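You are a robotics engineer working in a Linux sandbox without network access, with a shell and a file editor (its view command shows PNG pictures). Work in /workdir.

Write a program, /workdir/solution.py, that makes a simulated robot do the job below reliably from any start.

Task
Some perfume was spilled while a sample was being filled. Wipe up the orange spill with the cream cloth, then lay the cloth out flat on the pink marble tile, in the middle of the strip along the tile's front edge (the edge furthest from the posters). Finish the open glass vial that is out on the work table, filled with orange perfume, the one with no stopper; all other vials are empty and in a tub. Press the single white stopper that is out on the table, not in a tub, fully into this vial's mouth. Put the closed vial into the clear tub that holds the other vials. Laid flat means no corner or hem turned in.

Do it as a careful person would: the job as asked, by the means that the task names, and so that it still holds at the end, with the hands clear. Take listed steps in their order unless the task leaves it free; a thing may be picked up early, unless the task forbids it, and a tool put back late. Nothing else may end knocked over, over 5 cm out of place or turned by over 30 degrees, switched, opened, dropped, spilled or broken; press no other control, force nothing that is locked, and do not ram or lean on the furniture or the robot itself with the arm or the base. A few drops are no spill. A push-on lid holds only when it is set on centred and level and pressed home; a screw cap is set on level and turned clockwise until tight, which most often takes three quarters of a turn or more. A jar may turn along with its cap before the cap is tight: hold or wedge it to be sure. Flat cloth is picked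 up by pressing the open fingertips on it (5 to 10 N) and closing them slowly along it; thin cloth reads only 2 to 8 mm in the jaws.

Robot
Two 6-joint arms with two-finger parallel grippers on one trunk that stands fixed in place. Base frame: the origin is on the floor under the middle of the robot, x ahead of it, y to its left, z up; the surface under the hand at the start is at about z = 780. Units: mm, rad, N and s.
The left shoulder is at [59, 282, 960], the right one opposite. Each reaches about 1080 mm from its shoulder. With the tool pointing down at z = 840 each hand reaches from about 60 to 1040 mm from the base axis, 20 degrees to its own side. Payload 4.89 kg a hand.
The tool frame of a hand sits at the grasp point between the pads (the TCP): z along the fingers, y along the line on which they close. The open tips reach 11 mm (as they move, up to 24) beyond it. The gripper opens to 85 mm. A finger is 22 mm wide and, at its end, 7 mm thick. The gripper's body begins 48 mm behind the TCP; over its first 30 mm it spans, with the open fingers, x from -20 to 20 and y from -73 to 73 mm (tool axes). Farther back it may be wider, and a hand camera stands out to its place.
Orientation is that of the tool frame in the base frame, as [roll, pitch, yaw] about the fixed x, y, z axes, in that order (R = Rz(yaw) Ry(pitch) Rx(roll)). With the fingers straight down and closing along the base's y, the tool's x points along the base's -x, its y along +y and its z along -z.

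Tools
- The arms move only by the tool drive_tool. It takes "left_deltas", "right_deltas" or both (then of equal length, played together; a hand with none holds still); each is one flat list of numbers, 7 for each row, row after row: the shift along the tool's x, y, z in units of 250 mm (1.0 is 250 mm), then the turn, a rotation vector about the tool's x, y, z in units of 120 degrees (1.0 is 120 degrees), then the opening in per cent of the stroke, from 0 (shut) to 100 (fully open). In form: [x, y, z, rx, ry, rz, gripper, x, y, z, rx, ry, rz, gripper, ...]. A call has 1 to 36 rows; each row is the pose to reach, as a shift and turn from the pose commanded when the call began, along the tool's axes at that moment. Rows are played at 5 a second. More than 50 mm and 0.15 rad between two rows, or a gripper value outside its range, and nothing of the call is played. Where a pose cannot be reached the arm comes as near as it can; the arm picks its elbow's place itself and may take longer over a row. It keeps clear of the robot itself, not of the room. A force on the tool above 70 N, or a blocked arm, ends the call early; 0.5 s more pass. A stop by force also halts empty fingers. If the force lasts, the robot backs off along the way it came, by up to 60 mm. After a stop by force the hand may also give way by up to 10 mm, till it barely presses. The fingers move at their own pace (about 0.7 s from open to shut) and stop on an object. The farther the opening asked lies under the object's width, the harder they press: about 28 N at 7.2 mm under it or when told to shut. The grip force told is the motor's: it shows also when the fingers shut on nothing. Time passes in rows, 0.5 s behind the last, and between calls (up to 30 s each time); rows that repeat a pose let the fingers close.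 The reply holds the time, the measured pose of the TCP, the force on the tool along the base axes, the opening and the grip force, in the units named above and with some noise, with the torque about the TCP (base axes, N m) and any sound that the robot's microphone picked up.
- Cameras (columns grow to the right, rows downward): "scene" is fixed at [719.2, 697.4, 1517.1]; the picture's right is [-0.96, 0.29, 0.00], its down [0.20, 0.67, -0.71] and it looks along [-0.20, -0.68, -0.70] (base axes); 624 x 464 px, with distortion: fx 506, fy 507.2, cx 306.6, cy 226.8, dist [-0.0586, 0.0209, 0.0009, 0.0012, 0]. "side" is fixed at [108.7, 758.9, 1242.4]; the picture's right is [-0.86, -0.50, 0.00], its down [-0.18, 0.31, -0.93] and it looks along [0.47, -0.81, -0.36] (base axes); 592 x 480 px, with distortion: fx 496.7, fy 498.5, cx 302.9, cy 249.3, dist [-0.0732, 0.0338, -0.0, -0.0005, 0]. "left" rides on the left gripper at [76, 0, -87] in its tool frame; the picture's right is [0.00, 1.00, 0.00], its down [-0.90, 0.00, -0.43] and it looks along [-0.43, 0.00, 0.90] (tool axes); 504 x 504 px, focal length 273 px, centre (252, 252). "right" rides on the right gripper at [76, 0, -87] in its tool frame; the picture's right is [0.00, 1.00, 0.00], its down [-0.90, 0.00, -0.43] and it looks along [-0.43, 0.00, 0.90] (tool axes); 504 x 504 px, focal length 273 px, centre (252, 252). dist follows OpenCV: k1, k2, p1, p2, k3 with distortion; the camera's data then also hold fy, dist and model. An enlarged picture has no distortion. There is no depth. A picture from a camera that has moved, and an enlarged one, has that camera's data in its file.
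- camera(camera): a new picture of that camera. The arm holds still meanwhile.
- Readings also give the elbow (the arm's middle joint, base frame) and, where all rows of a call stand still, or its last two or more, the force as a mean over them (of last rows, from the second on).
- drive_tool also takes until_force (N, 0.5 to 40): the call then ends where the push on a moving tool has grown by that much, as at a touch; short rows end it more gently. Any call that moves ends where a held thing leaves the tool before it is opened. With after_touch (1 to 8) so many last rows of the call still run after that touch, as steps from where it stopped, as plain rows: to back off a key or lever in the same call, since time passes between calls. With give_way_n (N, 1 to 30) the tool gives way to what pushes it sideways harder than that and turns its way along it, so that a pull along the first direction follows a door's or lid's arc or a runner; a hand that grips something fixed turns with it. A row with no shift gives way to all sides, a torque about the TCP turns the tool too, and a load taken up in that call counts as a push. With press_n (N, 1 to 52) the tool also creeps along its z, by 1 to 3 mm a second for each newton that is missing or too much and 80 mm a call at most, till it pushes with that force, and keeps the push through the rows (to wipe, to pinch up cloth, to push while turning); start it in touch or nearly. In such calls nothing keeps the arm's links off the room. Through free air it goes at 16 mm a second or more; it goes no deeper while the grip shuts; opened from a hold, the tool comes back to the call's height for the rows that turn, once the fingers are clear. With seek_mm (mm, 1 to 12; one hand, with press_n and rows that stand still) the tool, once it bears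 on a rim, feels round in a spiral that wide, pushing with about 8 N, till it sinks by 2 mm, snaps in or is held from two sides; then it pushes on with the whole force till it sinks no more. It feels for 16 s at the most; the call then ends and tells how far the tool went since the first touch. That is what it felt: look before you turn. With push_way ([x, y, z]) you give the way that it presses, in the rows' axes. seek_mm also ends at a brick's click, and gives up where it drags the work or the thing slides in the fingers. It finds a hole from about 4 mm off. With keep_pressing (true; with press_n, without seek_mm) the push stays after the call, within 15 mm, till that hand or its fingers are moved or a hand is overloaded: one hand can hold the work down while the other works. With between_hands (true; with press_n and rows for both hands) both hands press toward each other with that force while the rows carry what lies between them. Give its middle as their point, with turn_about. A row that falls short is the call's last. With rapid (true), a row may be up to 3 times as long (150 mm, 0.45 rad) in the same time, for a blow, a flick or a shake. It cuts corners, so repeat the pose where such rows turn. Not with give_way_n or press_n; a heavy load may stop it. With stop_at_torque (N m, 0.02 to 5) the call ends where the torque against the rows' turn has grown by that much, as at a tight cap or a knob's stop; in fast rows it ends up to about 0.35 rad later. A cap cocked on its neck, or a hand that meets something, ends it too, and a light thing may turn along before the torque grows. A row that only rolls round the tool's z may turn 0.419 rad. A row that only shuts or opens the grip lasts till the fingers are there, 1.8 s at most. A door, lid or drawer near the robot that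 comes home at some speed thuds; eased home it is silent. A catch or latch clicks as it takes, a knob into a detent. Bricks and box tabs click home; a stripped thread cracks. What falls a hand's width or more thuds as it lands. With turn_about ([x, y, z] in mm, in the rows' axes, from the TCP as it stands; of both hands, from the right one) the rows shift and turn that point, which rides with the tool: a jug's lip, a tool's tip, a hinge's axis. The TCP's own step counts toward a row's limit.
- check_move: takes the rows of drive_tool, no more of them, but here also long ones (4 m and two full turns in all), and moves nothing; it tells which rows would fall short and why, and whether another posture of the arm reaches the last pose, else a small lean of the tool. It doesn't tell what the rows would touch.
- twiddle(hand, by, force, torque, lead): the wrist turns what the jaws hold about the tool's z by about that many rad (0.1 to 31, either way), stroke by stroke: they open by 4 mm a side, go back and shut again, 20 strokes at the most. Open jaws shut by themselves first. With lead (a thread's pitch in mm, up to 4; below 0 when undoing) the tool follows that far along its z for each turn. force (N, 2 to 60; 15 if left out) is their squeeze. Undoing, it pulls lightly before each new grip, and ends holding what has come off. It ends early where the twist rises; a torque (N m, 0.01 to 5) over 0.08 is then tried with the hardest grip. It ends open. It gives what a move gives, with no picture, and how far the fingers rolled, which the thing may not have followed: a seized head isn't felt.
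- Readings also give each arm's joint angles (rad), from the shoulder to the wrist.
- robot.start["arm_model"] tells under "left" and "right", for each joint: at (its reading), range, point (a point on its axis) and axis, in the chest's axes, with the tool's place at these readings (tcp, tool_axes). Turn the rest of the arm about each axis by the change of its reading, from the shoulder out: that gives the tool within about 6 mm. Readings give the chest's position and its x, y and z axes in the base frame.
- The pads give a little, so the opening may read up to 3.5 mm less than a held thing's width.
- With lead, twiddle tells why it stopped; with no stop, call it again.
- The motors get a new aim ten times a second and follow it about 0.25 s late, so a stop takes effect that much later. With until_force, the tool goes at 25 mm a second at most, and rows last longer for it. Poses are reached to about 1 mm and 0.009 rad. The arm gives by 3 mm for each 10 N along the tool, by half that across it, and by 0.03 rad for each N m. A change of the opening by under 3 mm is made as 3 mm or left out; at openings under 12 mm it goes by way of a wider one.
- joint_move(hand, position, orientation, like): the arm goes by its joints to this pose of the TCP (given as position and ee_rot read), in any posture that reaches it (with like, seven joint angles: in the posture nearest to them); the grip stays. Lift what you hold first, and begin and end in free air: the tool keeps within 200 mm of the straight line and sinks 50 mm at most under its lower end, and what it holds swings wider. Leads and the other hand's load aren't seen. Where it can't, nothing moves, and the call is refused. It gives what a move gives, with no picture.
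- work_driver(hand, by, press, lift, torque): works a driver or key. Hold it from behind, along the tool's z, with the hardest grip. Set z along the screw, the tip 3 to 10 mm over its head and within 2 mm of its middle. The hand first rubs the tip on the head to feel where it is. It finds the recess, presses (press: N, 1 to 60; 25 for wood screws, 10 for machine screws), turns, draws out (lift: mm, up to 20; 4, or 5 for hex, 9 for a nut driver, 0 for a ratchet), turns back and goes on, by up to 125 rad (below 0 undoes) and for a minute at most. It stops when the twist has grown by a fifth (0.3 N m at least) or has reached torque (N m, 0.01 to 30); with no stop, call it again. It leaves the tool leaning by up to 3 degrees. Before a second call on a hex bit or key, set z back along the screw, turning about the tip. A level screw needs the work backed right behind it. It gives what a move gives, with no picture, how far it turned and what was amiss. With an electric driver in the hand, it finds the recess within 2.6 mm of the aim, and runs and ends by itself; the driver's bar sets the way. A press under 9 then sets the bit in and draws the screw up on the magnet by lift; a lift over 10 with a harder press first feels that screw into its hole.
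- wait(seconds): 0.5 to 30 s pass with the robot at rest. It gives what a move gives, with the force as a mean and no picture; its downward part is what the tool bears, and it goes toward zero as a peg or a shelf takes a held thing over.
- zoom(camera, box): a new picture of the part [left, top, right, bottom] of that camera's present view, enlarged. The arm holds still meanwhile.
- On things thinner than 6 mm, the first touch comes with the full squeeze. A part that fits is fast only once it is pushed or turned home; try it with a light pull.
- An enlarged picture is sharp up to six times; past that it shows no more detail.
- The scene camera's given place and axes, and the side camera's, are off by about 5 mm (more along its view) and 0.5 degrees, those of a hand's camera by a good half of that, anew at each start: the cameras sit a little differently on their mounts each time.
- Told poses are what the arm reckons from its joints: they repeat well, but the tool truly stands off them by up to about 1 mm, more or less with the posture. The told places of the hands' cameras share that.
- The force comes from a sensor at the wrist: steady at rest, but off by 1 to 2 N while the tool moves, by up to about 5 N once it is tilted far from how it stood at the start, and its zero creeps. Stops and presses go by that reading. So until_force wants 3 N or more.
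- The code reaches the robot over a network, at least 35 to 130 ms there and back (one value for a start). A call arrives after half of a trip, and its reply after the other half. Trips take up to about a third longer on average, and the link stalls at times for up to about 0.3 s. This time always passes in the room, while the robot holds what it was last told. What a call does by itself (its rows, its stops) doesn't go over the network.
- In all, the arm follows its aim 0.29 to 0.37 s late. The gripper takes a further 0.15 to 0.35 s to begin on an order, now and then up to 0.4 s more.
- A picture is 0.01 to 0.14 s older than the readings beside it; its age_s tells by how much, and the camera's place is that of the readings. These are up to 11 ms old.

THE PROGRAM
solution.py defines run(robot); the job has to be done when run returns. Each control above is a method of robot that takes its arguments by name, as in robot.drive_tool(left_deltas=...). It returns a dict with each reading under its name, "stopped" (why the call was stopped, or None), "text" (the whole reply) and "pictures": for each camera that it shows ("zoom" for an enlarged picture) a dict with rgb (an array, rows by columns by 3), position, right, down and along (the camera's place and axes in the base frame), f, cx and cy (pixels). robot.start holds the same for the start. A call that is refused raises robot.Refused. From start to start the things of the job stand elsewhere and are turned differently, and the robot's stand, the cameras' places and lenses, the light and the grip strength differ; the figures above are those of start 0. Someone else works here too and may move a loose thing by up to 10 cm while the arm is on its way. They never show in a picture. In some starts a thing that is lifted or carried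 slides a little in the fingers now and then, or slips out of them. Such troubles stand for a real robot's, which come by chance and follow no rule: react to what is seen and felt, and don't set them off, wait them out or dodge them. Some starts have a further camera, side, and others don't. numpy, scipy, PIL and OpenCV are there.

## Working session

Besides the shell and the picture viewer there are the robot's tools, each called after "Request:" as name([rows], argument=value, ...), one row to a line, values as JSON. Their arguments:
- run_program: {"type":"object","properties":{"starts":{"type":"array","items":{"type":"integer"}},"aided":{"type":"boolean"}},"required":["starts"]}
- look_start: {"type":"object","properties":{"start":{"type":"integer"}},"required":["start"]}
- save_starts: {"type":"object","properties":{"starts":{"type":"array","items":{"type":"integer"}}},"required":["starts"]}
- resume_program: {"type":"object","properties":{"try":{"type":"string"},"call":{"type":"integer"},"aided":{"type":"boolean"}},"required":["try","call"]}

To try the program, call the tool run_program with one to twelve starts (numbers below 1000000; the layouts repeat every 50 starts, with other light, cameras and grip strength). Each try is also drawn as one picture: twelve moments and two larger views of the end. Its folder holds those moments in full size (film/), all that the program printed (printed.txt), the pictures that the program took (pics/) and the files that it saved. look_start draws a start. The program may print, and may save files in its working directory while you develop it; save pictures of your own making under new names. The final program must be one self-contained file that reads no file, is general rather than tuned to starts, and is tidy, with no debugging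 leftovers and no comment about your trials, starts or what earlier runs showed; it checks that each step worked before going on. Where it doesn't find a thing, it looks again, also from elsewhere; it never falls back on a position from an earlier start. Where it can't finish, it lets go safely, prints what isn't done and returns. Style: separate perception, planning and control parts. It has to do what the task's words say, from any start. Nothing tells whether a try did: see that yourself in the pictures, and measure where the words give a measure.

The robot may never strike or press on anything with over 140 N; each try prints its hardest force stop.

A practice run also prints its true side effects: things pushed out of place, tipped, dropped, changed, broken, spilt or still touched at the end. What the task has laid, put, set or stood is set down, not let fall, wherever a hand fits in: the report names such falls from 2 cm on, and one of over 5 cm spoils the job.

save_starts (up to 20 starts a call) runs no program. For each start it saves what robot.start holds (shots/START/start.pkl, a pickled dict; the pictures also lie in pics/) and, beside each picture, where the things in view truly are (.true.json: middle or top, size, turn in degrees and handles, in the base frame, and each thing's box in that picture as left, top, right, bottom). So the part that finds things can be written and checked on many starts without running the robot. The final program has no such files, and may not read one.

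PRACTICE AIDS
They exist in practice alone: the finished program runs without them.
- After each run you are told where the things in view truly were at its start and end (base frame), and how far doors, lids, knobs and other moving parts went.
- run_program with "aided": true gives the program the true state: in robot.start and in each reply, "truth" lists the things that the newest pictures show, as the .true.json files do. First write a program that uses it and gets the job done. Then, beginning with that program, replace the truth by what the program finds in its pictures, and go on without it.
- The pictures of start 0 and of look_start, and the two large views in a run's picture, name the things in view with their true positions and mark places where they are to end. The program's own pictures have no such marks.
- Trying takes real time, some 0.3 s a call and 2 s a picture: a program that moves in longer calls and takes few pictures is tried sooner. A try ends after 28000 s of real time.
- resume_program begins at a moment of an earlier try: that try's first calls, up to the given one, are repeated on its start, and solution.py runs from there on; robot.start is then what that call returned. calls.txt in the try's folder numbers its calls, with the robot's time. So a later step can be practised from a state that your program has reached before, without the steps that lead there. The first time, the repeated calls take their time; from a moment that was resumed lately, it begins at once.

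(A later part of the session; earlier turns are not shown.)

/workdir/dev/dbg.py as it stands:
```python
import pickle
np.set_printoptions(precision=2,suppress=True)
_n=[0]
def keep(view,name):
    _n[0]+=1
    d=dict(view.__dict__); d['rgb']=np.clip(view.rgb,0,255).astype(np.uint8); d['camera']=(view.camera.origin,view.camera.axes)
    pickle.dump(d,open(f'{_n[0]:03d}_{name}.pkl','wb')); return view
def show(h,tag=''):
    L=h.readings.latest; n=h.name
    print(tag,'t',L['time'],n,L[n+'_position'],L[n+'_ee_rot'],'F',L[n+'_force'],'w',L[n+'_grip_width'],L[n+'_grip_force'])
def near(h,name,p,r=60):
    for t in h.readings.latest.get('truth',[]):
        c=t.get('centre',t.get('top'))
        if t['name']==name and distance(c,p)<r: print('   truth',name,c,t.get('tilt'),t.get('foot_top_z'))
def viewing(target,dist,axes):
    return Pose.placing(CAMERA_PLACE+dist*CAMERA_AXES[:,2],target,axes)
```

```bash
cd /workdir; cat src/b3_plan.py src/b4_held.py src/b5_scene.py
```

```text
class Plan:
    """Views redrawn as one map of the level `height` above the table; x runs down the rows, y along them."""

    def __init__(self, views, low, high, step, height=0.0):
        self.low, self.step, self.height = np.array(low[:2], float), step, height
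        shape = np.ceil((np.array(high[:2]) - self.low) / step).astype(int)
        self.points = self.to_world(np.moveaxis(np.indices(shape)[::-1], 0, -1))
        self.rgb, nearness = None, np.zeros(shape)
        for view in views:
            shrink = view.scale_at(view.on_plane(np.array(view.rgb.shape[1::-1]) / 2, height)) * step
            source = cv2.GaussianBlur(view.rgb, (0, 0), 0.35 * shrink) if shrink > 1.5 else view.rgb
            rgb = cv2.remap(source, view.project(self.points).astype(np.float32), None, cv2.INTER_LINEAR,
                            borderMode=cv2.BORDER_REPLICATE)
            near = view.shows(self.points) / np.linalg.norm(self.points - view.camera.origin, axis=-1)
            self.rgb = rgb if self.rgb is None else np.where((near > nearness)[..., None], rgb, self.rgb)
            nearness = np.maximum(nearness, near)
        self.seen = nearness > 0

    @staticmethod
    def around(view, place, reach, step, height=0.0):
        return Plan([view], np.array(place[:2]) - reach, np.array(place[:2]) + reach, step, height)

    @staticmethod
    def of(views, area, step, height=0.0, margin=30.0):
        """A map of an area and the margin round it."""
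        outline = area.outline()
        return Plan(views, outline.min(axis=0) - margin, outline.max(axis=0) + margin, step, height)

    def to_world(self, pixels):
        flat = np.asarray(pixels, float)[..., ::-1] * self.step + self.low
        return np.concatenate([flat, np.full_like(flat[..., :1], TABLE_Z + self.height)], axis=-1)

    def to_pixels(self, points):
        return ((np.asarray(points, float)[..., :2] - self.low) / self.step)[..., ::-1]

    def smooth(self, image, blur):
        return cv2.GaussianBlur(np.float32(image), (0, 0), blur / self.step)

    def seen_within(self, margin):
        """Where everything within `margin` is seen."""
        return cv2.distanceTransform(np.pad(self.seen, 1).astype(np.uint8), cv2.DIST_L2, 3)[1:-1, 1:-1] \
            > margin / self.step

    def peaks(self, score, spacing, count):
        """The highest points of a score map, at least `spacing` apart, as (row, column) pairs."""
        score, found = np.float32(score), []
        while len(found) < count and score.max() > 0:
            row, column = np.unravel_index(np.argmax(score), score.shape)
            found.append((row, column))
            score = cv2.circle(score.copy(), (int(column), int(row)), int(spacing / self.step), 0, -1)
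        return found


def best_turn(responses):
    """From (yaw, score map) pairs: the best score at each pixel and the yaw that gives it."""
    best = yaws = None
    for yaw, score in responses:
        yaws = np.full(score.shape, float(yaw)) if best is None else np.where(score > best, yaw, yaws)
        best = score if best is None else np.maximum(best, score)
    return best, yaws


def stopper_stencils(yaw, step):
    """A lying stopper from above, centred on its middle: weights for its head, its wand and their borders."""
    span = np.arange(-int(23 / step), int(23 / step) + 1) * step
    x, y = np.meshgrid(span, span, indexing="ij")
    way = heading(yaw)
    along, across = x * way[0] + y * way[1] + STOPPER_LENGTH / 2, np.abs(y * way[0] - x * way[1])
    gaps = [np.max([across - np.interp(along, [first, last], radii), first - along, along - last], axis=0)
            for first, last, *radii in STOPPER_PARTS]
    head, wand = np.minimum(*gaps[:2]), gaps[2]
    border = (np.minimum(head, wand) > 0.8) & (np.minimum(head, wand) < 4.0)
    parts = [np.clip(0.5 - head / step, 0, 1), np.clip(0.5 - wand / step, 0, 1),
             border & (head < wand), border & (head >= wand)]
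    return [np.float32(part / part.sum()) for part in parts]


def spot_lying_stoppers(plan, allowed, count):
    """Likely lying stoppers on the allowed part of a map, the likeliest first, each with its score."""
    white = whiteness(plan.rgb)

    def score(yaw):
        stencils = stopper_stencils(yaw, plan.step)
        head, wand, by_head, by_wand = (cv2.filter2D(white, -1, part) for part in stencils)
        border = (stencils[2] + stencils[3]) / 2
        unrest = np.sqrt(np.maximum(cv2.filter2D(white ** 2, -1, border) - ((by_head + by_wand) / 2) ** 2, 0))
        head, wand = np.maximum(head - by_head, 0), np.maximum(wand - by_wand, 0.01)
        return np.sqrt(head * wand) * np.minimum(1.3 * head / wand, 1) ** 2 / (unrest + 4)

    best, yaws = best_turn((yaw, score(yaw)) for yaw in range(0, 360, 8))
    return [(Stopper.lying_about(plan.points[peak], yaws[peak]), best[peak])
            for peak in plan.peaks(best * (allowed & plan.seen_within(12)), 20, count)]


def lying_stopper_near(view, place):
    """The lying stopper that a close picture shows near this place, or None."""
    plan = Plan.around(view, place, 36, 0.6, height=3.5)
    for guess, contrast in spot_lying_stoppers(plan, plan.seen, 1):
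        stopper, support = refine_lying_stopper(view, guess)
        if support > 0.42 and (contrast > 1.3 or is_in_vial(view, stopper)):
            return stopper
    return None


def trace_wand(view, guess, swing=30.0, slide=5.0):
    """The held stopper as this view alone shows it, level with the guess in depth, and its support."""
    step = 0.125
    across = unit(np.cross(guess.axis, guess.top - view.camera.origin))
    along, aside = np.arange(0, 48, step), np.arange(-slide - 4, slide + 4, step)
    smooth = cv2.GaussianBlur(view.rgb, (0, 0), max(0.6, step * view.scale_at(guess.top)))
    edge = int(WAND_RADIUS / step)

    def strip(angle, lengths):
        axis = guess.axis * np.cos(np.radians(angle)) + across * np.sin(np.radians(angle))
        points = guess.top + lengths[:, None, None] * axis + aside[:, None] * across
        return axis, sample(smooth, view.project(points))

    def best_line(angle):
        profiles = strip(angle, np.linspace(15, 31, 32))[1].reshape(4, 8, len(aside), 3).mean(axis=1)
        steps = np.linalg.norm(profiles[:, 4:] - profiles[:, :-4], axis=2)
        strength = np.pad(steps / (steps + 15.0), ((0, 0), (2, 2)))
        both = np.sqrt(np.roll(strength, edge, axis=1) * np.roll(strength, -edge, axis=1)).mean(axis=0)
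        both[np.abs(aside) > slide] = 0
        return both.max(), angle, int(np.argmax(both))

    angle = max(best_line(angle) for angle in np.arange(-swing, swing + 1, 1.0))[1]
    _, angle, column = max(best_line(angle + change) for change in np.arange(-0.8, 0.9, 0.2))
    axis, band = strip(angle, along)
    core = band[:, column - edge:column + edge + 1]
    flanks = (band[:, column - edge - 5] + band[:, column + edge + 5])[:, None] / 2
    relief = (core - flanks).reshape(len(along), -1)
    drop = np.linalg.norm(ndimage.gaussian_filter1d(core.reshape(len(along), -1), 2, axis=0, order=1), axis=1)
    presence = np.linalg.norm(ndimage.gaussian_filter1d(relief, 3, axis=0), axis=1)
    ending = drop * np.clip(1 - np.roll(presence, -10) / (np.roll(presence, 10) + 1), 0, 1)
    ending[np.abs(along - STOPPER_LENGTH) > 7] = 0
    tip = guess.top + along[np.argmax(ending)] * axis + aside[column] * across
    edges = Edges(view, tip, 0.15, scale=15.0)

    def placed(values):
        turned = unit(axis + values[0] / 20 * across)
        return Stopper(tip + values[1] * across + (values[2] - STOPPER_LENGTH) * turned, turned)

    def score(values):
        return edges.support(*wand_strokes(view, placed(values), start=14.0))

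    values = climb(score, np.zeros(3), [0.15, 0.15, 0.15])
    return placed(values), score(values)


def merge_stoppers(views, traces):
    """The stopper in space, from what two views from different sides show of it."""
    planes = [unit(np.cross(trace.axis, trace.top - view.camera.origin)) for view, trace in zip(views, traces)]
    axis = unit(np.cross(*planes))
    axis *= np.sign(axis @ traces[0].axis)
    rows, sides = [], []
    for view, trace, plane, weight in zip(views, traces, planes, (0.02, 0.01)):
        tip = trace.point(STOPPER_LENGTH)
        lengthwise = unit(np.cross(plane, tip - view.camera.origin)) * weight
        rows += [plane, lengthwise]
        sides += [plane @ tip, lengthwise @ tip]
    tip = np.linalg.lstsq(np.array(rows), np.array(sides), rcond=None)[0]
    return Stopper(tip - STOPPER_LENGTH * axis, axis)


def cross_bearings(views, places):
    """The place on the table where the views' lines of sight to their own estimates cross."""
    normals = [np.cross(unit(np.r_[place - view.camera.origin[:2], 0]), UP)[:2] for view, place in zip(views, places)]
    return np.linalg.solve(normals, [normal @ place for normal, place in zip(normals, places)])


def pinkness(rgb):
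    red, green, blue = np.moveaxis(rgb, -1, 0)
    return 255 * (red - green - np.maximum(1.2 * (green - blue) - 0.3 * (red - green), 0)) / (red + 30)


def find_strip(plan):
    """The strip along the pink tile's edge that faces the robot; None if the map doesn't show all of it."""
    pink = (plan.smooth(pinkness(plan.rgb), 1.5) > 14) & plan.seen
    labels, count = ndimage.label(ndimage.binary_opening(pink, iterations=2))
    if not count:
        return None
    tile = labels == 1 + np.argmax(np.bincount(labels.ravel())[1:])
    columns = np.flatnonzero(tile.any(axis=0))
    front = plan.to_world(np.c_[columns, np.argmax(tile[:, columns], axis=0) - 0.5])
    line = least_squares(lambda v: v[0] + v[1] * front[:, 1] - front[:, 0], [np.median(front[:, 0]), 0.0],
                         loss="cauchy").x
    band = Patch(np.array([line[0], 0.0]), -np.degrees(np.arctan(line[1])), (0, 0))
    depth, along = band.to_local(plan.points[tile]).T
    slices = [along[np.abs(depth - level) < plan.step] for level in range(10, 100, 6)]
    if min(len(part) for part in slices) < 100:
        return None
    ends = np.percentile([part.min() for part in slices], 30), np.percentile([part.max() for part in slices], 70)
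    beyond = band.to_world([[-8, ends[0] - 8], [-8, ends[1] + 8]])
    if sample(np.float32(plan.seen), plan.to_pixels(beyond)).min() < 1:
        return None
    centre = band.to_world([STRIP_MARGIN + STRIP_DEPTH / 2, np.mean(ends)])
    return Patch(centre[:2], band.yaw, (STRIP_DEPTH / 2, (ends[1] - ends[0]) / 2))


def find_puddles(plan, allowed, level=20.0, least_area=20.0):
    """The orange puddles on the allowed part of a map, the largest first, each as the points it covers."""
    orange = plan.smooth(orangeness(plan.rgb), 1.2)
    around = ndimage.median_filter(orange[::8, ::8], size=int(12 / plan.step) * 2 + 1)
    around = cv2.resize(around, orange.shape[::-1], interpolation=cv2.INTER_LINEAR)
    wet = (orange - np.clip(around, 0, 15) > level) & plan.seen & allowed
    labels, count = ndimage.label(ndimage.binary_closing(wet, iterations=int(3 / plan.step)))
    puddles = [plan.points[labels == label] for label in range(1, count + 1)]
    return sorted((part for part in puddles if len(part) * plan.step ** 2 >= least_area), key=len, reverse=True)


def spot_vials(view, area, count):
    """Likely places of small orange things in an area, the likeliest first, each with its contrast."""
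    plan = Plan.of([view], area, 1.2, height=9.0)
    orange = orangeness(plan.smooth(plan.rgb, 1.5))
    ring = cv2.circle(np.zeros((31, 31), np.uint8), (15, 15), 14, 1, 2)
    contrast = plan.smooth(orange, 2.0) - np.maximum(cv2.dilate(plan.smooth(orange, 3.0), ring), 0)
    contrast *= plan.seen_within(5) & (area.gap(plan.points) < 0)
    return [(plan.points[peak][:2], float(contrast[peak])) for peak in plan.peaks(contrast, 25, count)]


def line_stencil(points, step):
    """Weights that average a map over these points, given in mm from the stencil's middle."""
    size = int(np.abs(points[:, :2]).max() / step) + 2
    stencil = np.zeros((2 * size + 1,) * 2, np.float32)
    np.add.at(stencil, tuple(np.round(points[:, :2] / step).astype(int).T + size), 1 / len(points))
    return stencil


def bright_lines(image, blur):
    """From -1 to 1: how much a pixel lies on a thin bright line; `blur` is in pixels."""
    return np.tanh((cv2.GaussianBlur(image, (0, 0), blur) - cv2.GaussianBlur(image, (0, 0), 3 * blur)) / 6)


def spot_tubs(view, area, count):
    """Likely tubs in an area, the likeliest first, each with the support for its rim."""
    plan = Plan.of([view], area, 2.0, TUB_HEIGHT, margin=100.0)
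    lines = np.where(plan.seen, bright_lines(whiteness(plan.rgb), 1.0), np.float32(0.15))

    def support(yaw):
        quarters = [cv2.filter2D(lines, -1, line_stencil(part, plan.step))
                    for part in np.split(tub_at((0, 0), yaw, 1).outline(400), 4)]
        return (np.mean(quarters, axis=0) + np.min(quarters, axis=0)) / 2

    best, yaws = best_turn((yaw, support(yaw)) for yaw in range(0, 180, 4))
    best *= area.gap(plan.points) < 0
    return [(tub_at(plan.points[peak], yaws[peak]), float(best[peak])) for peak in plan.peaks(best, 100, count)]


def refine_tub(view, guess):
    """The tub fitted to a close picture, and the support that the picture gives it."""
    white, scale = whiteness(view.rgb), view.scale_at(at_height(guess.centre, TUB_HEIGHT))
    rims = np.vstack([tub_at((0, 0), 0, rim).outline(80, TUB_RIMS[rim][3]) - TABLE_Z * UP for rim in range(3)])

    def score(trial):
        points = tub_at(trial[:2], trial[2]).frame.to_world(rims)
        seen = view.shows(points)
        return float(np.sum(sample(lines, view.project(points)) * seen) / max(seen.sum(), len(rims) / 2))

    lines = bright_lines(white, 2.0 * scale)
    values = climb(score, np.array([*guess.centre, guess.yaw]), [3.0, 3.0, 3.0])
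    lines = bright_lines(white, max(0.5 * scale, 0.7))
    grid = values + np.moveaxis(np.mgrid[-5:5:9j, -5:5:9j, -3:3:7j], 0, -1).reshape(-1, 3)
    values = max((climb(score, start, [0.5, 0.5, 0.5]) for start in sorted(grid, key=score)[-3:]), key=score)
    return tub_at(values[:2], values[2]), score(values)


def find_tubs(views, area):
    """The tubs whose rims these views show."""
    sightings = [(tub, support, view) for view in views for tub, support in spot_tubs(view, area, 2) if support > 0.28]
    tubs = []
    for guess in distinct([sighting[:2] for sighting in sightings], lambda tub: tub.centre, 100):
        same = [sighting for sighting in sightings if distance(sighting[0].centre, guess.centre) < 15]
        tub, support = max((refine_tub(view, tub) for tub, _, view in same), key=lambda fit: fit[1])
        if support + max(sighting[1] for sighting in same) > 0.93:
            tubs.append(tub)
    return tubs


def head_marks(view, tub):
    """A map of a tub at the level of its vials' heads, and how much each place looks like a round white head."""
    plan = Plan.around(view, tub.centre, 95, 0.5, TUB_FLOOR_HEIGHT + CLOSED_HEIGHT - 1)
    x, y = (np.indices((41, 41)) - 20) * plan.step
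    radius, angle = np.hypot(x, y), np.degrees(np.arctan2(y, x))
    white = whiteness(plan.rgb)

    def mean_over(middle, inner, outer):
        part = (np.abs(wrap(angle - middle)) < 30) & (radius > inner) & (radius < outer)
        return cv2.filter2D(white, -1, np.float32(part / part.sum()))

    steps = np.sort([mean_over(middle, 3.8, 5.4) - mean_over(middle, 6.6, 8.4) for middle in range(0, 360, 45)], axis=0)
    return plan, steps[1:6].mean(axis=0) * (plan.seen & (tub.gap(plan.points) < -12))


def spot_heads(view, tub):
    """Where this view shows round white heads in a tub, in the tub's frame."""
    plan, marks = head_marks(view, tub)
    peaks = plan.peaks(marks, 10, 30)
    level = max(0.35 * np.median([marks[peak] for peak in peaks[:9]] or [0]), 8.0)
    return np.reshape([tub.to_local(plan.points[peak]) for peak in peaks if marks[peak] > level], (-1, 2))


def find_heads(views, tub):
    """Where vials stand in a tub, in its frame: the heads that at least two views agree on."""
    heads, sightings = [], np.vstack([spot_heads(view, tub) for view in views])
    while len(sightings):
        same = np.linalg.norm(sightings - sightings[0], axis=1) < 3.5
        if same.sum() >= 2:
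            heads.append(sightings[same].mean(axis=0))
        sightings = sightings[~same]
    return np.reshape(heads, (-1, 2))


def find_litter(views, tub):
    """Points of a tub's floor, in its frame, at which every view shows something white."""
    floor = np.moveaxis(np.mgrid[-50:50:0.5, -76:76:0.5], 0, -1)
    points = tub.to_world(floor, TUB_FLOOR_HEIGHT + 2.5)
    disc = cv2.getStructuringElement(cv2.MORPH_ELLIPSE, (33, 33))
    relief = []
    for view in views:
        white = cv2.GaussianBlur(np.float32(sample(whiteness(view.rgb), view.project(points))), (0, 0), 1.0)
        relief.append(cv2.dilate(cv2.morphologyEx(white, cv2.MORPH_TOPHAT, disc), np.ones((4, 4))))
    return floor[::2, ::2][np.min(relief, axis=0)[::2, ::2] > 22]


def cloth_sides(cloth, count=24, inset=0.0):
    """For each side of the cloth: points along it, and its outward direction."""
    sides = []
    for index in range(4):
        outward, along = (cloth.frame.axes @ heading(90 * index + turn) for turn in (0, 90))
        reach, length = cloth.half[index % 2], cloth.half[1 - index % 2] - inset
        middle = at_height(cloth.centre, 2.0) + reach * outward
        sides.append((middle + np.linspace(-length, length, count)[:, None] * along, outward))
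    return sides


def spot_cloths(views, area, count):
    """Likely places of the flat cloth in an area, the likeliest first."""
    plan = Plan.of(views, area, 2.0, height=2.0)
    smooth = plan.smooth(plan.rgb, 2.5)
    slopes = np.gradient(np.dstack([smooth[..., 1], 2 * pinkness(smooth)]), axis=(0, 1))
    cream = np.float32((smooth[..., 1] > 1.025 * smooth[..., 2]) & (pinkness(smooth) < 10) & plan.seen)
    grid = np.moveaxis(np.mgrid[-0.9:0.9:40j, -0.9:0.9:40j], 0, -1).reshape(-1, 2)

    def support(yaw):
        cloth, sides = cloth_at((0, 0), yaw), []
        for points, outward in cloth_sides(cloth, 60):
            step = np.linalg.norm(outward[0] * slopes[0] + outward[1] * slopes[1], axis=-1) * plan.seen
            sides.append(cv2.filter2D(np.float32(step / (step + 4)), -1, line_stencil(points, plan.step)))
        filled = cv2.filter2D(cream, -1, line_stencil(cloth.to_world(grid * cloth.half), plan.step))
        return (np.min(sides, axis=0) + np.mean(sides, axis=0)) / 2 * (0.3 + 0.7 * filled)

    best, yaws = best_turn((yaw, support(yaw)) for yaw in range(0, 180, 4))
    best *= area.gap(plan.points) < -40
    return [cloth_at(plan.points[peak], yaws[peak]) for peak in plan.peaks(best, 30, count)]


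def strongest_path(strength, stiffness):
    """For each row, the column on the path down the rows that gathers most strength and bends little."""
    columns = np.arange(strength.shape[1])
    cost = stiffness * (columns[:, None] - columns) ** 2
    total, choices = strength[0], []
    for row in strength[1:]:
        choices.append(np.argmax(total - cost, axis=1))
        total = row + np.max(total - cost, axis=1)
    path = [np.argmax(total)]
    for choice in reversed(choices):
        path.append(choice[path[-1]])
    return np.array(path[::-1])


def trace_side(view, smooth, points, outward, span):
    """For each point along a side of the cloth: how far out its edge lies, and how strong that edge is."""
    offsets = np.arange(-span, span + 0.1, 0.5)
    band = points[:, None] + offsets[:, None] * outward
    step = sample(smooth, view.project(band - outward)) - sample(smooth, view.project(band + outward))
    size = np.linalg.norm(step, axis=-1) * np.where(step.sum(axis=-1) > 0, 1.0, 0.5)
    strength = size / (size + 40) * view.shows(band)
    path = strongest_path(strength - 0.1 * (offsets / span) ** 2, 0.008)
    return offsets[path], strength[np.arange(len(path)), path]


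def trace_cloth(view, guess):
    """The cloth fitted to a close picture, the support for its weakest side, and how far any part is turned in."""
    cloth = guess
    smooth = cv2.GaussianBlur(view.rgb, (0, 0), max(0.6, 0.5 * view.scale_at(at_height(guess.centre, 0))))
    for span in (20, 14, 14):
        levers, offsets, supports = [], [], []
        for points, outward in cloth_sides(cloth, 30, inset=3.0):
            points = points[view.shows(points + 5 * outward) & view.shows(points - 5 * outward)]
            if len(points) >= 6:
                offset, strength = trace_side(view, smooth, points, outward, span)
                turn = np.radians(np.cross(points - at_height(cloth.centre, 0), outward)[:, 2])
                levers.append(np.c_[np.tile(outward[:2], (len(points), 1)), turn])
                offsets.append(offset)
                supports.append(strength.mean())
        if len(supports) < 2:
            return guess, 0.0, 0.0
        levers, offsets = np.vstack(levers), np.concatenate(offsets)
        fit = least_squares(lambda change: np.r_[levers @ change - offsets, 0.1 * change], np.zeros(3),
                            loss="soft_l1", f_scale=2.0)
        cloth = cloth_at(cloth.centre + fit.x[:2], cloth.yaw + fit.x[2])
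    return cloth, float(min(supports)), float(fit.fun[:-3].max())


def head_score(view, tub):
    """How strongly a view shows standing vials' heads in a tub."""
    plan, marks = head_marks(view, tub)
    return sum(marks[peak] for peak in plan.peaks(marks, 10, 12))


def distinct(sightings, place_of, spacing):
    """From (thing, score) pairs: the things, the best first, without those that repeat a better one."""
    things = []
    for thing, _ in sorted(sightings, key=lambda sighting: -sighting[1]):
        if all(distance(place_of(thing), place_of(other)) > spacing for other in things):
            things.append(thing)
    return things
```

```bash
cd /workdir; cat src/c_planning.py src/d_control.py
```

```text
# ======================================================================================
# Planning
# ======================================================================================

SHOULDERS = {"left": np.array([59.0, 282.0]), "right": np.array([59.0, -282.0])}
STOPPER_BORDER = 100.0
CLOTH_OPENING = 60.0
APPROACH_OPENING = 28.0
RELEASE_OPENING = 15.5
HELD_WIDTH = 11.5
STOPPER_PICK_TILT = -41.0
STOPPER_SET_TILT = 40.0
# The corner of the pads that goes down beside a lying stopper, and the part of the pads that holds a vial.
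PAD_CORNER = np.array([-PAD_HALF_WIDTH, 0.0, tip_reach(HELD_WIDTH)])
PAD_GRIP = np.array([0.0, 0.0, tip_reach(HELD_WIDTH) - 7.0])
SHUT_TIPS = np.array([0.0, 0.0, tip_reach(0.0)])
VIAL_GRIP_HEIGHT = 34.5


def hand_shape(opening):
    """Spheres that cover the hand and its camera, in the tool frame: (centres, radii)."""
    tip, half = tip_reach(opening), opening / 2
    finger = [(x, half + 3.75, tip - back, 5.0) for x in (-6.5, 0.0, 6.5) for back in (4, 12, 20, 28)]
    finger += [(x, half + 8.5, tip - back, 5.0) for x in (-3.0, 3.0) for back in (10, 18, 26, 34)]
    finger += [(0, half + 10, tip - 44, 14), (0, half + 26, tip - 47, 12), (0, half + 12, tip - 60, 19),
               (0, half / 2 + 38, tip - 66, 17), (0, half / 2 + 32, -72, 22)]
    body = [(0, 0, -95, 42), (0, 0, -135, 46), (0, 0, -180, 52), (0, 0, -240, 65),
            (76, 0, -100, 30), (45, 0, -125, 28), (-55, 0, -140, 32)]
    spheres = np.vstack([finger, np.array(finger) * [1, -1, 1, 1], body])
    return spheres[:, :3], spheres[:, 3]


def finger_skin(opening):
    """Points on the outside of the fingers (pads, their carriers and the links behind them), in the tool frame."""
    pads = [(x, out, back) for x in np.linspace(-PAD_HALF_WIDTH, PAD_HALF_WIDTH, 7)
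            for out in (0.0, PAD_THICKNESS / 2, PAD_THICKNESS) for back in range(0, 38, 6)]
    carriers = [(x, 11.0 if back == 5 else 13.3, back) for x in (-7.5, -2.5, 2.5, 7.5) for back in range(5, 38, 4)]
    links = list(product((-13, 0, 13), range(0, 37, 6), (38, 46)))
    skin = np.array(pads + carriers + links) * [1, 1, -1] + [0, opening / 2, tip_reach(opening)]
    return np.vstack([skin, skin * [1, -1, 1]])


def clearance(poses, opening, obstacles):
    """The least room between the hand, in any of these poses, and the obstacles."""
    centres, radii = hand_shape(opening)
    points = np.array([pose.to_world(centres) for pose in poses])
    return min((np.min(thing.gap_in_space(points) - radii) for thing in obstacles), default=np.inf)


def hand_gap(pose, opening, other_pose, other_opening):
    (centres, radii), (others, other_radii) = hand_shape(opening), hand_shape(other_opening)
    spans = np.linalg.norm(pose.to_world(centres)[:, None] - other_pose.to_world(others), axis=2)
    return np.min(spans - radii[:, None] - other_radii)


def patch_gap(patches, thing):
    """The least room, seen from above, between any of the patches and a thing."""
    return min(min(patch.gap(thing.outline(40)).min(), thing.gap(patch.outline(40)).min()) for patch in patches)


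def outward_yaw(side, place):
    """The direction in which an arm reaches for this place."""
    return bearing(np.array(place[:2]) - SHOULDERS[side])


def yaws_near(yaw, span=90, step=15):
    return [yaw + change for change in sorted(range(-span, span + 1, step), key=abs)]


def tips_at(place, height, opening, axes):
    return Pose.placing([0.0, 0.0, tip_reach(opening)], at_height(place, height), axes)


def viewing(target, span, axes, offset=0.0):
    """The pose from which the camera sees the target from `span` away, `offset` above the picture's middle."""
    return Pose.placing(CAMERA_PLACE + CAMERA_AXES @ [0.0, -offset, span], target, axes)


def work_area(strip):
    """The part of the table where the job's things can be: as wide as the tile, short of the stock at the back."""
    near, far = strip.to_local([NEAREST_WORK, strip.centre[1]])[0], STOCK_SETBACK
    return Patch(strip.to_world([(near + far) / 2, 0.0])[:2], strip.yaw, ((far - near) / 2, strip.half[1]))


def squared(cloth, centre, strip):
    """The cloth at another place, turned the short way until it is square with the tile."""
    return cloth_at(centre, cloth.yaw + wrap(strip.yaw - cloth.yaw, 90.0))


def sweep(cloth, goal):
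    """The cloth at every 10 mm or 3 degrees of its way to the goal."""
    count = int(np.ceil(max(distance(cloth.centre, goal.centre) / 10, abs(goal.yaw - cloth.yaw) / 3, 2)))
    return [cloth_at(cloth.centre + share * (goal.centre - cloth.centre), cloth.yaw + share * (goal.yaw - cloth.yaw))
            for share in np.linspace(0, 1, count + 1)]


def cloth_track(*stops):
    """The cloth all along its way through these stops."""
    return [step for start, end in zip(stops, stops[1:]) for step in sweep(start, end)[1:-1:2] + [end]]


def plan_route(cloth, goal, tubs):
    """The stops through which the cloth gets to the goal without meeting a tub; None if there is no way."""
    way, turn = goal.centre - cloth.centre, goal.yaw - cloth.yaw
    aside = heading(bearing(way) + 90)[:2]
    detours = [[cloth_at(cloth.centre + share * way + side * offset * aside, cloth.yaw + share * turn)]
               for offset, side, share in product((20, 45, 80, 120), (-1, 1), (0.25, 0.5, 0.75))]
    for detour in [[]] + detours:
        track = cloth_track(cloth, *detour, goal)
        if all(patch_gap(track, tub) > min(patch_gap([cloth, goal], tub), 0) - 6 for tub in tubs):
            return detour + [goal]
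    return None


def plan_pull(cloth, goal, obstacles):
    """Poses in which the fingertips draw the cloth to the goal by its leading side, so that it can't ruck up."""
    way = bearing(goal.centre - cloth.centre) - (goal.yaw - cloth.yaw) / 2
    across = wrap(way, 180.0)
    for yaw in yaws_near(across, 90, 30):
        for lead in range(40, -1, -5):
            start = tips_at(at_height(cloth.centre, 0) + lead * heading(way), 2.0, CLOTH_OPENING, attitude(yaw))
            tips = start.to_world([[0, side * (CLOTH_OPENING + PAD_THICKNESS) / 2, 0] for side in (-1, 1)])
            if cloth.gap(tips).max() < -16:
                break
        held = Pose(cloth.frame.to_local(start.origin), cloth.frame.axes.T @ start.axes)
        poses = [step.frame.carrying(held) for step in sweep(cloth, goal)]
        if clearance(poses, CLOTH_OPENING, obstacles) > 4:
            return poses
    return None


def parking_spots(thing, room, keep_off, cloth, area):
    """Places, the nearest first, that leave the wanted room to each group of patches and can be reached low down.

    `room` lists (patches, gap) pairs; `keep_off` are the things that the way there must go round.
    """
    grid = np.moveaxis(np.mgrid[-300:301:10, -300:301:10], 0, -1).reshape(-1, 2) + thing.centre
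    local = area.to_local(grid)
    good = (area.gap(grid) < -50) & (grid[:, 0] > min(thing.centre[0], 450)) & (local[:, 0] < area.half[0] - 240)
    for patches, gap in room:
        for patch in patches:
            good &= patch.gap(grid) > gap
    ways = np.linspace(thing.centre, grid, 40)
    for other, gap in [(other, 40.0) for other in keep_off] + [(cloth, 25.0)]:
        good &= other.gap(ways).min(axis=0) > min(gap, other.gap(thing.centre)) - 1
    return distinct([(spot, -distance(spot, thing.centre)) for spot in grid[good]], lambda spot: spot, 35)


def stopper_turns(stopper):
    """Ways to turn a lying stopper's wand toward the robot, as far as the wrist allows: (the hand's yaw, the turn)."""
    wanted = wrap(180 - bearing(stopper.axis))
    yaws = [yaw for yaw in wrap(bearing(stopper.axis), 180.0) + np.array([0, -180, 180]) if abs(yaw) < 120]
    turns = [(yaw, float(np.clip(yaw + wanted, -100, 100)) - yaw) for yaw in yaws]
    return sorted(turns, key=lambda turn: abs(turn[1] - wanted))


def pinch_on_head(stopper, yaw):
    """The upright hand round a lying stopper's head."""
    return tips_at(stopper.point(0.0), 1.0, HELD_WIDTH, attitude(yaw))


def pinch_at_slant(stopper, along):
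    """The slanting hand round a lying stopper's head, from where a turn of the wrist stands it upright."""
    axes = attitude(wrap(bearing(stopper.axis) + 180), STOPPER_PICK_TILT)
    return Pose.placing(PAD_CORNER, at_height(stopper.point(along), 0.0), axes)


def over_vial(held, axes, vial, along, height):
    """The pose in which the held stopper hangs upright with its point `along` at `height` over the vial."""
    return Pose.placing(held.point(along), at_height(vial, height), turn_onto(axes @ held.axis, -UP) @ axes)


def sight_gap(camera, target, obstacles, beyond):
    """The least room between the obstacles and the line of sight to a target, carried on by `beyond`."""
    line = np.linspace(camera, target + beyond * unit(target - camera), 60)
    line = line[line[:, 2] > TABLE_Z]
    return min((thing.gap_in_space(line).min() for thing in obstacles), default=np.inf)


def insertion_stances(vial, tubs):
    """Ways to stopper the vial, the best first: (the right hand's axes, its lowest pose, the left hand's view)."""
    stances = []
    for yaw in yaws_near(outward_yaw("right", vial), 75):
        axes = attitude(yaw, STOPPER_SET_TILT)
        low = Pose.placing(PAD_CORNER, at_height(vial, CLOSED_HEIGHT) + 6 * heading(yaw), axes)
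        path = [low, low.raised(40), low.shifted(-40 * axes[:, 2] + 20 * UP)]
        if clearance(path, APPROACH_OPENING, tubs) < 8:
            continue
        for turn in (-90, -110, -70):
            watch = viewing(at_height(vial, 40), 290, attitude(yaw + turn, 35))
            eyes = [pose.to_world(CAMERA_PLACE) for pose in (path[1], watch)]
            if min(hand_gap(pose, APPROACH_OPENING, watch, STROKE) for pose in path) < 25 \
                    or min(sight_gap(eye, at_height(vial, 5), tubs, 0) for eye in eyes) < 2:
                continue
            cluttered = sum(sight_gap(eye, at_height(vial, 55), tubs, 300) < 10 for eye in eyes)
            awkward = abs(yaw - outward_yaw("right", vial)) + 1.5 * abs(turn + 90) + max(-90 - yaw - turn, 0)
            stances.append((awkward + 60 * cluttered, axes, low, watch))
    return [stance[1:] for stance in sorted(stances, key=lambda stance: stance[0])]


def on_head(place, axes, floor=0.0):
    """The hand with its shut fingertips on the closed vial."""
    return tips_at(place, floor + CLOSED_HEIGHT, 0.0, axes)


def vial_grip(place, axes, floor=0.0):
    return Pose.placing(PAD_GRIP, at_height(place, floor + VIAL_GRIP_HEIGHT), axes)


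def tub_inside(height):
    """The free room in a tub at this height, in its own frame."""
    share = height / TUB_HEIGHT
    return Patch(np.zeros(2), 0.0, (45.5 + TUB_FLARE * share, 71.5 + TUB_FLARE * share), 14.0 + 8.0 * share)


def plan_stowing(tub, heads, litter, area):
    """Ways to stand the vial among the others, the roomiest first: (its place, the hand's yaw, its tilt).

    Only places above the table are taken, as the tub may overhang its edge.
    """
    grid = np.moveaxis(np.mgrid[-140:140:0.5, -140:140:0.5], 0, -1)
    to_heads = cKDTree(np.vstack([heads, [[1e3, 1e3]]])).query(grid)[0] - VIAL_RADIUS
    to_walls = -tub_inside(TUB_HEIGHT).gap(grid)

    def read(chart, points):
        return chart[tuple(np.moveaxis(np.round((points + 140) * 2).astype(int), -1, 0))]

    spots = np.moveaxis(np.mgrid[-38:39, -64:65], 0, -1).reshape(-1, 2)
    to_litter = cKDTree(np.vstack([litter, [[1e3, 1e3]]])).query(spots)[0]
    room = np.min([read(to_heads, spots) - 2.0, np.maximum(to_litter, 5.0), -tub_inside(0).gap(spots)], axis=0)
    room = room - VIAL_RADIUS + np.minimum(-5 - area.gap(tub.to_world(spots)), 0)
    spots, room = spots[room > -1], room[room > -1]
    choices, skin = [], finger_skin(RELEASE_OPENING - 1)
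    for tilt, yaw in product((0, 8, 16, 24), range(-90, 91, 5)):
        points = vial_grip(tub.centre, attitude(yaw, tilt), TUB_FLOOR_HEIGHT).to_world(skin)
        heights, flat = points[:, 2] - TABLE_Z, tub.to_local(points)
        low, inside = heights < TUB_FLOOR_HEIGHT + CLOSED_HEIGHT + 1.5, heights < TUB_HEIGHT + 4
        flare = TUB_FLARE * np.maximum(1 - heights[inside] / TUB_HEIGHT, 0)
        total = np.min([room, read(to_heads, spots[:, None] + flat[low]).min(axis=1),
                        (read(to_walls, spots[:, None] + flat[inside]) - flare).min(axis=1) - 2], axis=0)
        good = [(index, total[index]) for index in np.flatnonzero(total > -1)]
        choices += [(total[index] - tilt / 24, tub.to_world(spots[index])[:2], yaw, tilt)
                    for index in distinct(good, lambda index: spots[index], 15)]
    return [choice[1:] for choice in sorted(choices, key=lambda choice: -choice[0])]


# ======================================================================================
# Control
# ======================================================================================

class JobError(Exception):
    """A step cannot be finished."""


class Readings:
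    """The newest readings of the robot and the sounds it has heard, kept up to date by every call made through it."""

    def __init__(self, robot):
        self.robot = robot
        self.latest = dict(robot.start)
        self.sounds = ""

    def call(self, control, **arguments):
        try:
            reply = getattr(self.robot, control)(**arguments)
        except self.robot.Refused as refusal:
            raise JobError(f"the robot refused a move: {refusal}") from refusal
        self.latest.update(reply)
        self.sounds += "".join(line for line in reply["text"].splitlines() if line.startswith("heard"))
        return reply

    def heard(self, sound, undone_by):
        """Whether this sound was heard, and the other one not since."""
        return self.sounds.rfind(sound) > self.sounds.rfind(undone_by)


class Hand:
    """One arm with its gripper and camera."""

    ROWS_PER_CALL = 36
    ROW_TIME = 0.2
    ROW_TURN = 0.13
    CRUISE_HEIGHT = 140.0

    def __init__(self, readings, name):
        self.readings, self.name = readings, name
        self.opening = min(self.width, STROKE)
        self.mount = Pose(CAMERA_PLACE, CAMERA_AXES)
        self.balance = np.ones(3)
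        self.trail = []

    def reading(self, what):
        return np.array(self.readings.latest[f"{self.name}_{what}"], float)

    @property
    def pose(self):
        return Pose(self.reading("position"), Rotation.from_euler("xyz", self.reading("ee_rot")).as_matrix())

    @property
    def width(self):
        return float(self.reading("grip_width"))

    @property
    def holding(self):
        return self.opening < HELD_WIDTH and self.width > self.opening + 1.7

    def deltas(self, rows):
        start, flat = self.pose, []
        for pose, opening in rows:
            turn = Rotation.from_matrix(start.axes.T @ pose.axes).as_rotvec(degrees=True)
            flat += [*start.to_local(pose.origin) / 250, *turn / 120, min(100.0, 100 * opening / STROKE)]
        return {f"{self.name}_deltas": [float(value) for value in flat]}

    def play(self, rows, **options):
        """Drives through (pose, opening) rows; returns why the drive stopped early, or None."""
        for first in range(0, len(rows), self.ROWS_PER_CALL):
            part = rows[first:first + self.ROWS_PER_CALL]
            reply = self.readings.call("drive_tool", **self.deltas(part), **options)
            self.opening = part[-1][1]
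            if reply["stopped"]:
                return reply["stopped"]
        return None

    def steps_through(self, poses, speed):
        """Poses, one for each row, along straight lines through the given ones."""
        steps, start = [], self.pose
        for goal in poses:
            shift = goal.origin - start.origin
            turn = Rotation.from_matrix(start.axes.T @ goal.axes).as_rotvec()
            count = int(np.ceil(max(np.linalg.norm(shift) / (speed * self.ROW_TIME),
                                    np.linalg.norm(turn) / self.ROW_TURN, 1)))
            for share in np.arange(1, count + 1) / count:
                steps.append(Pose(start.origin + share * shift,
                                  start.axes @ Rotation.from_rotvec(share * turn).as_matrix()))
            start = goal
        return steps

    def move(self, *poses, speed=200.0, opening=None, rest=0, **options):
        opening = self.opening if opening is None else opening
        steps = self.steps_through(poses, speed)
        stopped = self.play([(step, opening) for step in steps + steps[-1:] * rest], **options)
        if self.trail:
            passed = np.argmin([np.linalg.norm(step.origin - self.pose.origin) for step in steps]) if stopped else None
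            self.trail += steps[:passed]
        return stopped

    def go(self, *poses, **options):
        """Moves through the poses and makes sure that the last one was reached, with what the hand holds."""
        held = self.holding
        stopped = self.move(*poses, **options)
        if not stopped and np.linalg.norm(self.pose.origin - poses[-1].origin) > 4:
            stopped = self.move(poses[-1], **{**options, "rest": 1})
        if held and not self.holding:
            raise JobError(f"what the {self.name} hand held slipped out")
        if stopped or np.linalg.norm(self.pose.origin - poses[-1].origin) > 5:
            raise JobError(f"the {self.name} hand was held up ({stopped or 'out of reach'})")

    def way_to(self, goal, height=CRUISE_HEIGHT):
        """Poses that lead to the goal without crossing the table lower than `height`."""
        level = max(TABLE_Z + height, min(self.pose.origin[2], goal.origin[2]))
        return [pose.raised(max(level - pose.origin[2], 0)) for pose in (self.pose, goal)] + [goal]

    def travel(self, goal, height=CRUISE_HEIGHT, rest=1, **options):
        self.go(*self.way_to(goal, height), rest=rest, **options)

    def reaches(self, *poses):
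        """Whether the arm can go through these poses from where it is."""
        rows = [(pose, self.opening) for pose in self.way_to(poses[0]) + list(poses[1:])]
        try:
            return "fall short" not in self.readings.robot.check_move(**self.deltas(rows))["text"]
        except self.readings.robot.Refused:
            return False

    def set_opening(self, opening, pace=STROKE):
        """Moves the fingers, by about `pace` mm in each row."""
        count = max(1, int(abs(opening - self.opening) / pace))
        openings = list(np.linspace(self.opening, opening, count + 1)[1:]) + [opening] * 3
        return self.play([(self.pose, value) for value in openings])

    def grasp(self, what, opening):
        """Shuts the fingers; the smaller the opening asked, the harder they grip."""
        self.set_opening(opening, pace=4)
        if not self.holding or self.width > HELD_WIDTH + 2:
            raise JobError(f"the fingers missed the {what}")
        self.trail = [self.pose]

    def release(self, opening=APPROACH_OPENING):
        self.set_opening(opening, pace=4)
        self.trail = []

    def put_back(self):
        """Takes what the hand holds back along the way it came, and sets it down."""
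        trail, self.trail = self.trail, []
        level = trail[0].origin[2]
        lifted = next((index for index, pose in enumerate(trail) if pose.origin[2] > level + 4), len(trail))
        if trail[lifted:]:
            self.move(*trail[lifted:][::-1], speed=100, until_force=8)
        self.touch(self.pose.origin[2] - level + 1)
        self.release(RELEASE_OPENING)

    def rise(self):
        if self.pose.origin[2] < TABLE_Z + self.CRUISE_HEIGHT - 2:
            self.move(self.pose.raised(TABLE_Z + self.CRUISE_HEIGHT - self.pose.origin[2]), speed=80)

    def touch(self, depth, force=3.5, speed=8.0):
        """Goes straight down by up to `depth`; tells whether the tool met something."""
        return self.move(self.pose.raised(-depth), speed=speed, until_force=force) is not None

    def press(self, force, rows):
        """Pushes along the fingers with this force for so many rows."""
        self.play([(self.pose, self.opening)] * rows, press_n=force)

    def settle(self, pose, point, tolerance=0.35, tries=16):
        """Nudges the tool until its `point` is where `pose` has it.

        The joints move in small steps, so each nudge leans the tool a little differently to meet other steps.
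        """
        target = pose.to_world(point)
        for attempt in range(tries):
            if np.linalg.norm((target - self.pose.to_world(point)) * [1, 1, 0.4]) <= tolerance + 0.035 * attempt:
                return
            lean = Rotation.from_rotvec(0.3 * min(attempt, 1) * heading(137 * attempt), degrees=True).as_matrix()
            self.move(Pose.placing(point, target, lean @ pose.axes), rest=1)

    def picture(self):
        reply = self.readings.call("camera", camera=self.name)
        return View(reply["pictures"][self.name], self.pose.carrying(self.mount), self.width, self.balance)

    def enlargement(self, centre, half):
        half = int(np.clip(half, PICTURE_SIZE / 12, PICTURE_SIZE / 2))
        column, row = (int(np.clip(value, half, PICTURE_SIZE - half)) for value in centre)
        box = [column - half, row - half, column + half, row + half]
        reply = self.readings.call("zoom", camera=self.name, box=box)
        return View(reply["pictures"]["zoom"], self.pose.carrying(self.mount), self.width, self.balance)

    def close_up(self, point, reach):
        """An enlarged picture of what lies within `reach` of a point."""
        local = self.pose.carrying(self.mount).to_local(point)
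        return self.enlargement(local[:2] / local[2] * FOCAL_LENGTH + PICTURE_SIZE / 2,
                                reach / local[2] * FOCAL_LENGTH)

    def calibrate(self):
        """Finds the camera's mount and colour cast; the open hand must face the bare grey table."""
        views = {side: self.enlargement((PICTURE_SIZE / 2 + side * 100, 320), 48) for side in (-1, 1)}
        mount = fit_camera_mount(views)
        if mount is not None:
            self.mount, self.balance = mount, grey_balance(self.picture())
        return mount is not None


class Arms:
    """Both hands. One works at a time, unless both are known to be clear of each other."""

    def __init__(self, robot):
        self.readings = Readings(robot)
        self.left, self.right = Hand(self.readings, "left"), Hand(self.readings, "right")

    def __iter__(self):
        return iter((self.left, self.right))

    def park(self, hand):
        spot = Pose(np.array([380.0, 540.0 if hand is self.left else -540.0, TABLE_Z + 300]), attitude())
        if np.linalg.norm(hand.pose.origin - spot.origin) > 10:
            hand.rise()
            hand.travel(spot, opening=STROKE, rest=0, speed=240)

    def use(self, hand):
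        """Gets the other hand out of this one's way."""
        self.park(self.right if hand is self.left else self.left)
        return hand

    def nearer(self, place, border=-60.0):
        """The hand on whose side of the border a place lies, with the other one out of its way."""
        return self.use(self.left if place[1] > border else self.right)

    def let_go(self):
        """Puts back whatever the hands hold, and lifts them clear."""
        for hand in self:
            if hand.holding and hand.trail:
                with suppress(JobError):
                    self.use(hand)
                hand.put_back()
            elif hand.holding:
                hand.release(hand.width + 5)
            hand.trail = []
            hand.rise()
```

```bash
cd /workdir; cat src/e_lookout.py; cat dev/make.sh dev/build.sh; ls runs | tail -20
```

```text
class Lookout:
    """Moves the hands' cameras about to find the job's things, and remembers where they were last seen."""

    # Where the hands survey the table from: (distances ahead, left hand's y, right hand's y, height).
    STATIONS = (((430, 650, 850), 160, -150, 290), ((380, 560, 760), 250, -60, 250), ((500, 680, 830), 90, -240, 290))

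    def __init__(self, arms):
        self.arms = arms
        self.surveys = 0
        self.views, self.tubs = [], []
        self.strip = self.area = self.cloth = self.vial = self.stopper = self.tub = None
        self.vial_state = "open"

    @property
    def standing(self):
        """The things that stand up from the table."""
        return self.tubs + ([] if self.vial_state == "fallen" else [vial_at(self.vial)])

    def calibrate(self):
        for hand, side in ((self.arms.right, -80), (self.arms.left, 40)):
            self.arms.use(hand)
            for x, y in ((430, side), (400, side - 70), (460, side - 140), (380, side + 50)):
                hand.travel(Pose(at_height((x, y), 150), attitude(0, -10)), opening=STROKE, rest=2)
                if hand.calibrate():
                    break
            else:
                raise JobError(f"the {hand.name} camera could not be calibrated")

    def survey(self, anew=False):
        """Takes pictures of the whole table; `anew` takes them from other places than last time."""
        self.surveys += anew
        ahead, left_y, right_y, height = self.STATIONS[self.surveys % len(self.STATIONS)]
        self.views = []
        for hand, y in ((self.arms.left, left_y), (self.arms.right, right_y)):
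            self.arms.use(hand)
            for x in ahead if hand.pose.origin[0] < 600 else ahead[::-1]:
                hand.travel(Pose(at_height((x, y), height), attitude(0, (x - 650) / 22)), opening=STROKE, speed=240)
                self.views.append(hand.picture())
        if self.strip is None:
            self.strip = find_strip(Plan(self.views, (NEAREST_WORK, -600), (1100, 600), 1.5))
        if self.strip is not None:
            self.area = work_area(self.strip)
            self.note_tubs(find_tubs(self.views, self.area))

    def note_tubs(self, seen):
        self.tubs = seen + [tub for tub in self.tubs if all(distance(tub.centre, new.centre) > 115 for new in seen)]

    def find_tile(self):
        for attempt in range(len(self.STATIONS)):
            self.survey(anew=attempt > 0)
            if self.strip is not None:
                return
        raise JobError("the pink tile was not found")

    def seek(self, name, last_seen, spot, confirm):
        """Looks closely where a thing was last seen, then at likely places, then surveys again from elsewhere."""
        if last_seen is not None:
            found = confirm(last_seen)
            if found is not None:
                return found
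            self.survey()
        for attempt in range(len(self.STATIONS)):
            if attempt:
                self.survey(anew=True)
            for guess in spot():
                found = confirm(guess)
                if found is not None:
                    return found
        raise JobError(f"the {name} was not found")

    def look_at(self, hand, target, span, reach, tilts, turn=0.0):
        """A close picture of what lies within `reach` of the target, from the first tilt that the arm can take."""
        for tilt in tilts:
            pose = viewing(target, span, attitude(outward_yaw(hand.name, target) / 2 + turn, tilt), span / 5)
            if hand.reaches(pose):
                hand.travel(pose, opening=STROKE, speed=240)
                return hand.close_up(target, reach)
        return None

    def outside_tubs(self, points, margin):
        return np.all([tub.gap(points) > margin for tub in self.tubs] + [self.area.gap(points) < 0], axis=0)

    def find_cloth(self):
        def confirm(guess):
            view = self.look_at(self.arms.use(self.arms.right), at_height(guess.centre, 0), 280, 115, (-10, 5, 20))
            cloth, support, turned_in = trace_cloth(view, guess) if view else (None, 0, 0)
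            return (cloth, turned_in) if support > 0.4 else None

        self.cloth, turned_in = self.seek("cloth", self.cloth, lambda: spot_cloths(self.views, self.area, 3), confirm)
        return turned_in

    def puddles(self, plan):
        allowed = self.outside_tubs(plan.points, 25) & (self.area.gap(plan.points) < -4)
        for thing, margin in ((self.cloth, 6), (vial_at(self.vial), 22)):
            allowed &= thing.gap(plan.points) > margin
        return find_puddles(plan, allowed)

    def find_spill(self):
        def spot():
            return [puddle for puddle in self.puddles(Plan.of(self.views, self.area, 1.5)) if len(puddle) > 80][:1]

        return self.seek("spill", None, spot, lambda puddle: next(iter(self.puddles_near(puddle)), None))

    def puddles_near(self, puddle):
        middle = puddle.mean(axis=0)
        view = self.look_at(self.arms.use(self.arms.right), middle, 300, 130, (0, 15, -15))
        if view is None:
            raise JobError("the spill's place cannot be seen from close by")
        return self.puddles(Plan.around(view, middle, 125, 1.0))

    def find_vial(self):
        """Finds the vial with the perfume, and sees whether it is open, capped or has fallen with its stopper in."""
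        def spot():
            sightings = [seen for view in self.views for seen in spot_vials(view, self.area, 3) if seen[1] > 6]
            return distinct(sightings, lambda place: place, 15)[:4]

        def confirm(guess):
            view = self.look_at(self.arms.nearer(guess), at_height(guess, 18), 250, 40, (10, 25, -5))
            if view is None:
                return None
            stopper = lying_stopper_near(view, guess)
            if stopper is not None and is_in_vial(view, stopper):
                return stopper.patch.centre, "fallen", stopper
            place, support = refine_vial(view, guess)
            if support < VIAL_SUPPORT:
                return None
            return place, "open" if is_open(view, place) else "capped", self.stopper

        self.vial, self.vial_state, self.stopper = self.seek("vial with the perfume", self.vial, spot, confirm)

    def find_stopper(self):
        def spot():
            plan = Plan.of(self.views, self.area, 1.2, height=3.5)
            return [stopper for stopper, _ in spot_lying_stoppers(plan, self.outside_tubs(plan.points, 10), 5)]

        def confirm(guess):
            middle = at_height(guess.patch.centre, 3.5)
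            view = self.look_at(self.arms.nearer(middle, STOPPER_BORDER), middle, 240, 38, (-12, 0, 15, 28))
            stopper = lying_stopper_near(view, middle) if view else None
            return stopper if stopper is not None and self.outside_tubs(stopper.patch.centre, 0) else None

        self.stopper = self.seek("loose stopper", self.stopper, spot, confirm)

    def find_tub(self):
        """Finds the tub in which vials stand; returns their heads and what lies on its floor, in its frame."""
        def spot():
            return sorted(self.tubs, key=lambda tub: -max(head_score(view, tub) for view in self.views))

        def confirm(guess):
            hand, target = self.arms.nearer(guess.centre), at_height(guess.centre, 45)
            views, fits = [], []
            for turn, tilts in ((0, (-5, 8, 20, 32)), (-45, (15, 28, 40)), (45, (15, 28, 40))):
                view = self.look_at(hand, target, 260, 118, tilts, turn)
                if view is not None:
                    views.append(view)
                    fits.append(refine_tub(view, guess))
                    guess, support = max(fits, key=lambda fit: fit[1])
                    if support < 0.35:
                        return None
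            if len(views) < 2:
                return None
            heads = find_heads(views, guess)
            if len(heads) < max(5, len(spot_heads(views[-1], guess)) - 3):
                return None
            return guess, heads, find_litter(views, guess)

        self.tub, heads, litter = self.seek("tub with the vials", self.tub, spot, confirm)
        self.note_tubs([self.tub])
        return heads, litter

    def sees_head_at(self, hand, place):
        """Whether a vial stands at this place in the tub."""
        for tilts in ((-5, 8, 20, 32), (20, 32)):
            view = self.look_at(hand, at_height(place, 40), 250, 70, tilts)
            if view and any(distance(self.tub.to_world(head), place) < 5 for head in spot_heads(view, self.tub)):
                return True
        return False


cd /workdir; cat src/*.py "$@" > solution.py; python3 -m py_compile solution.py; python3 -m pyflakes solution.py 2>/dev/null | head; date
cd /workdir; cat src/[a-d]*.py dev/dbg.py "$@" > solution.py; python3 -m py_compile solution.py; date
023_start155
023_start166
023_start411
023_start668
023_start732
023_start769
023_start822
023_start873
024_start1000
024_start1001
024_start1006
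024_start1039
024_start137
024_start150
024_start166
024_start2038
024_start3009
024_start5003
024_start571
024_start6016
```

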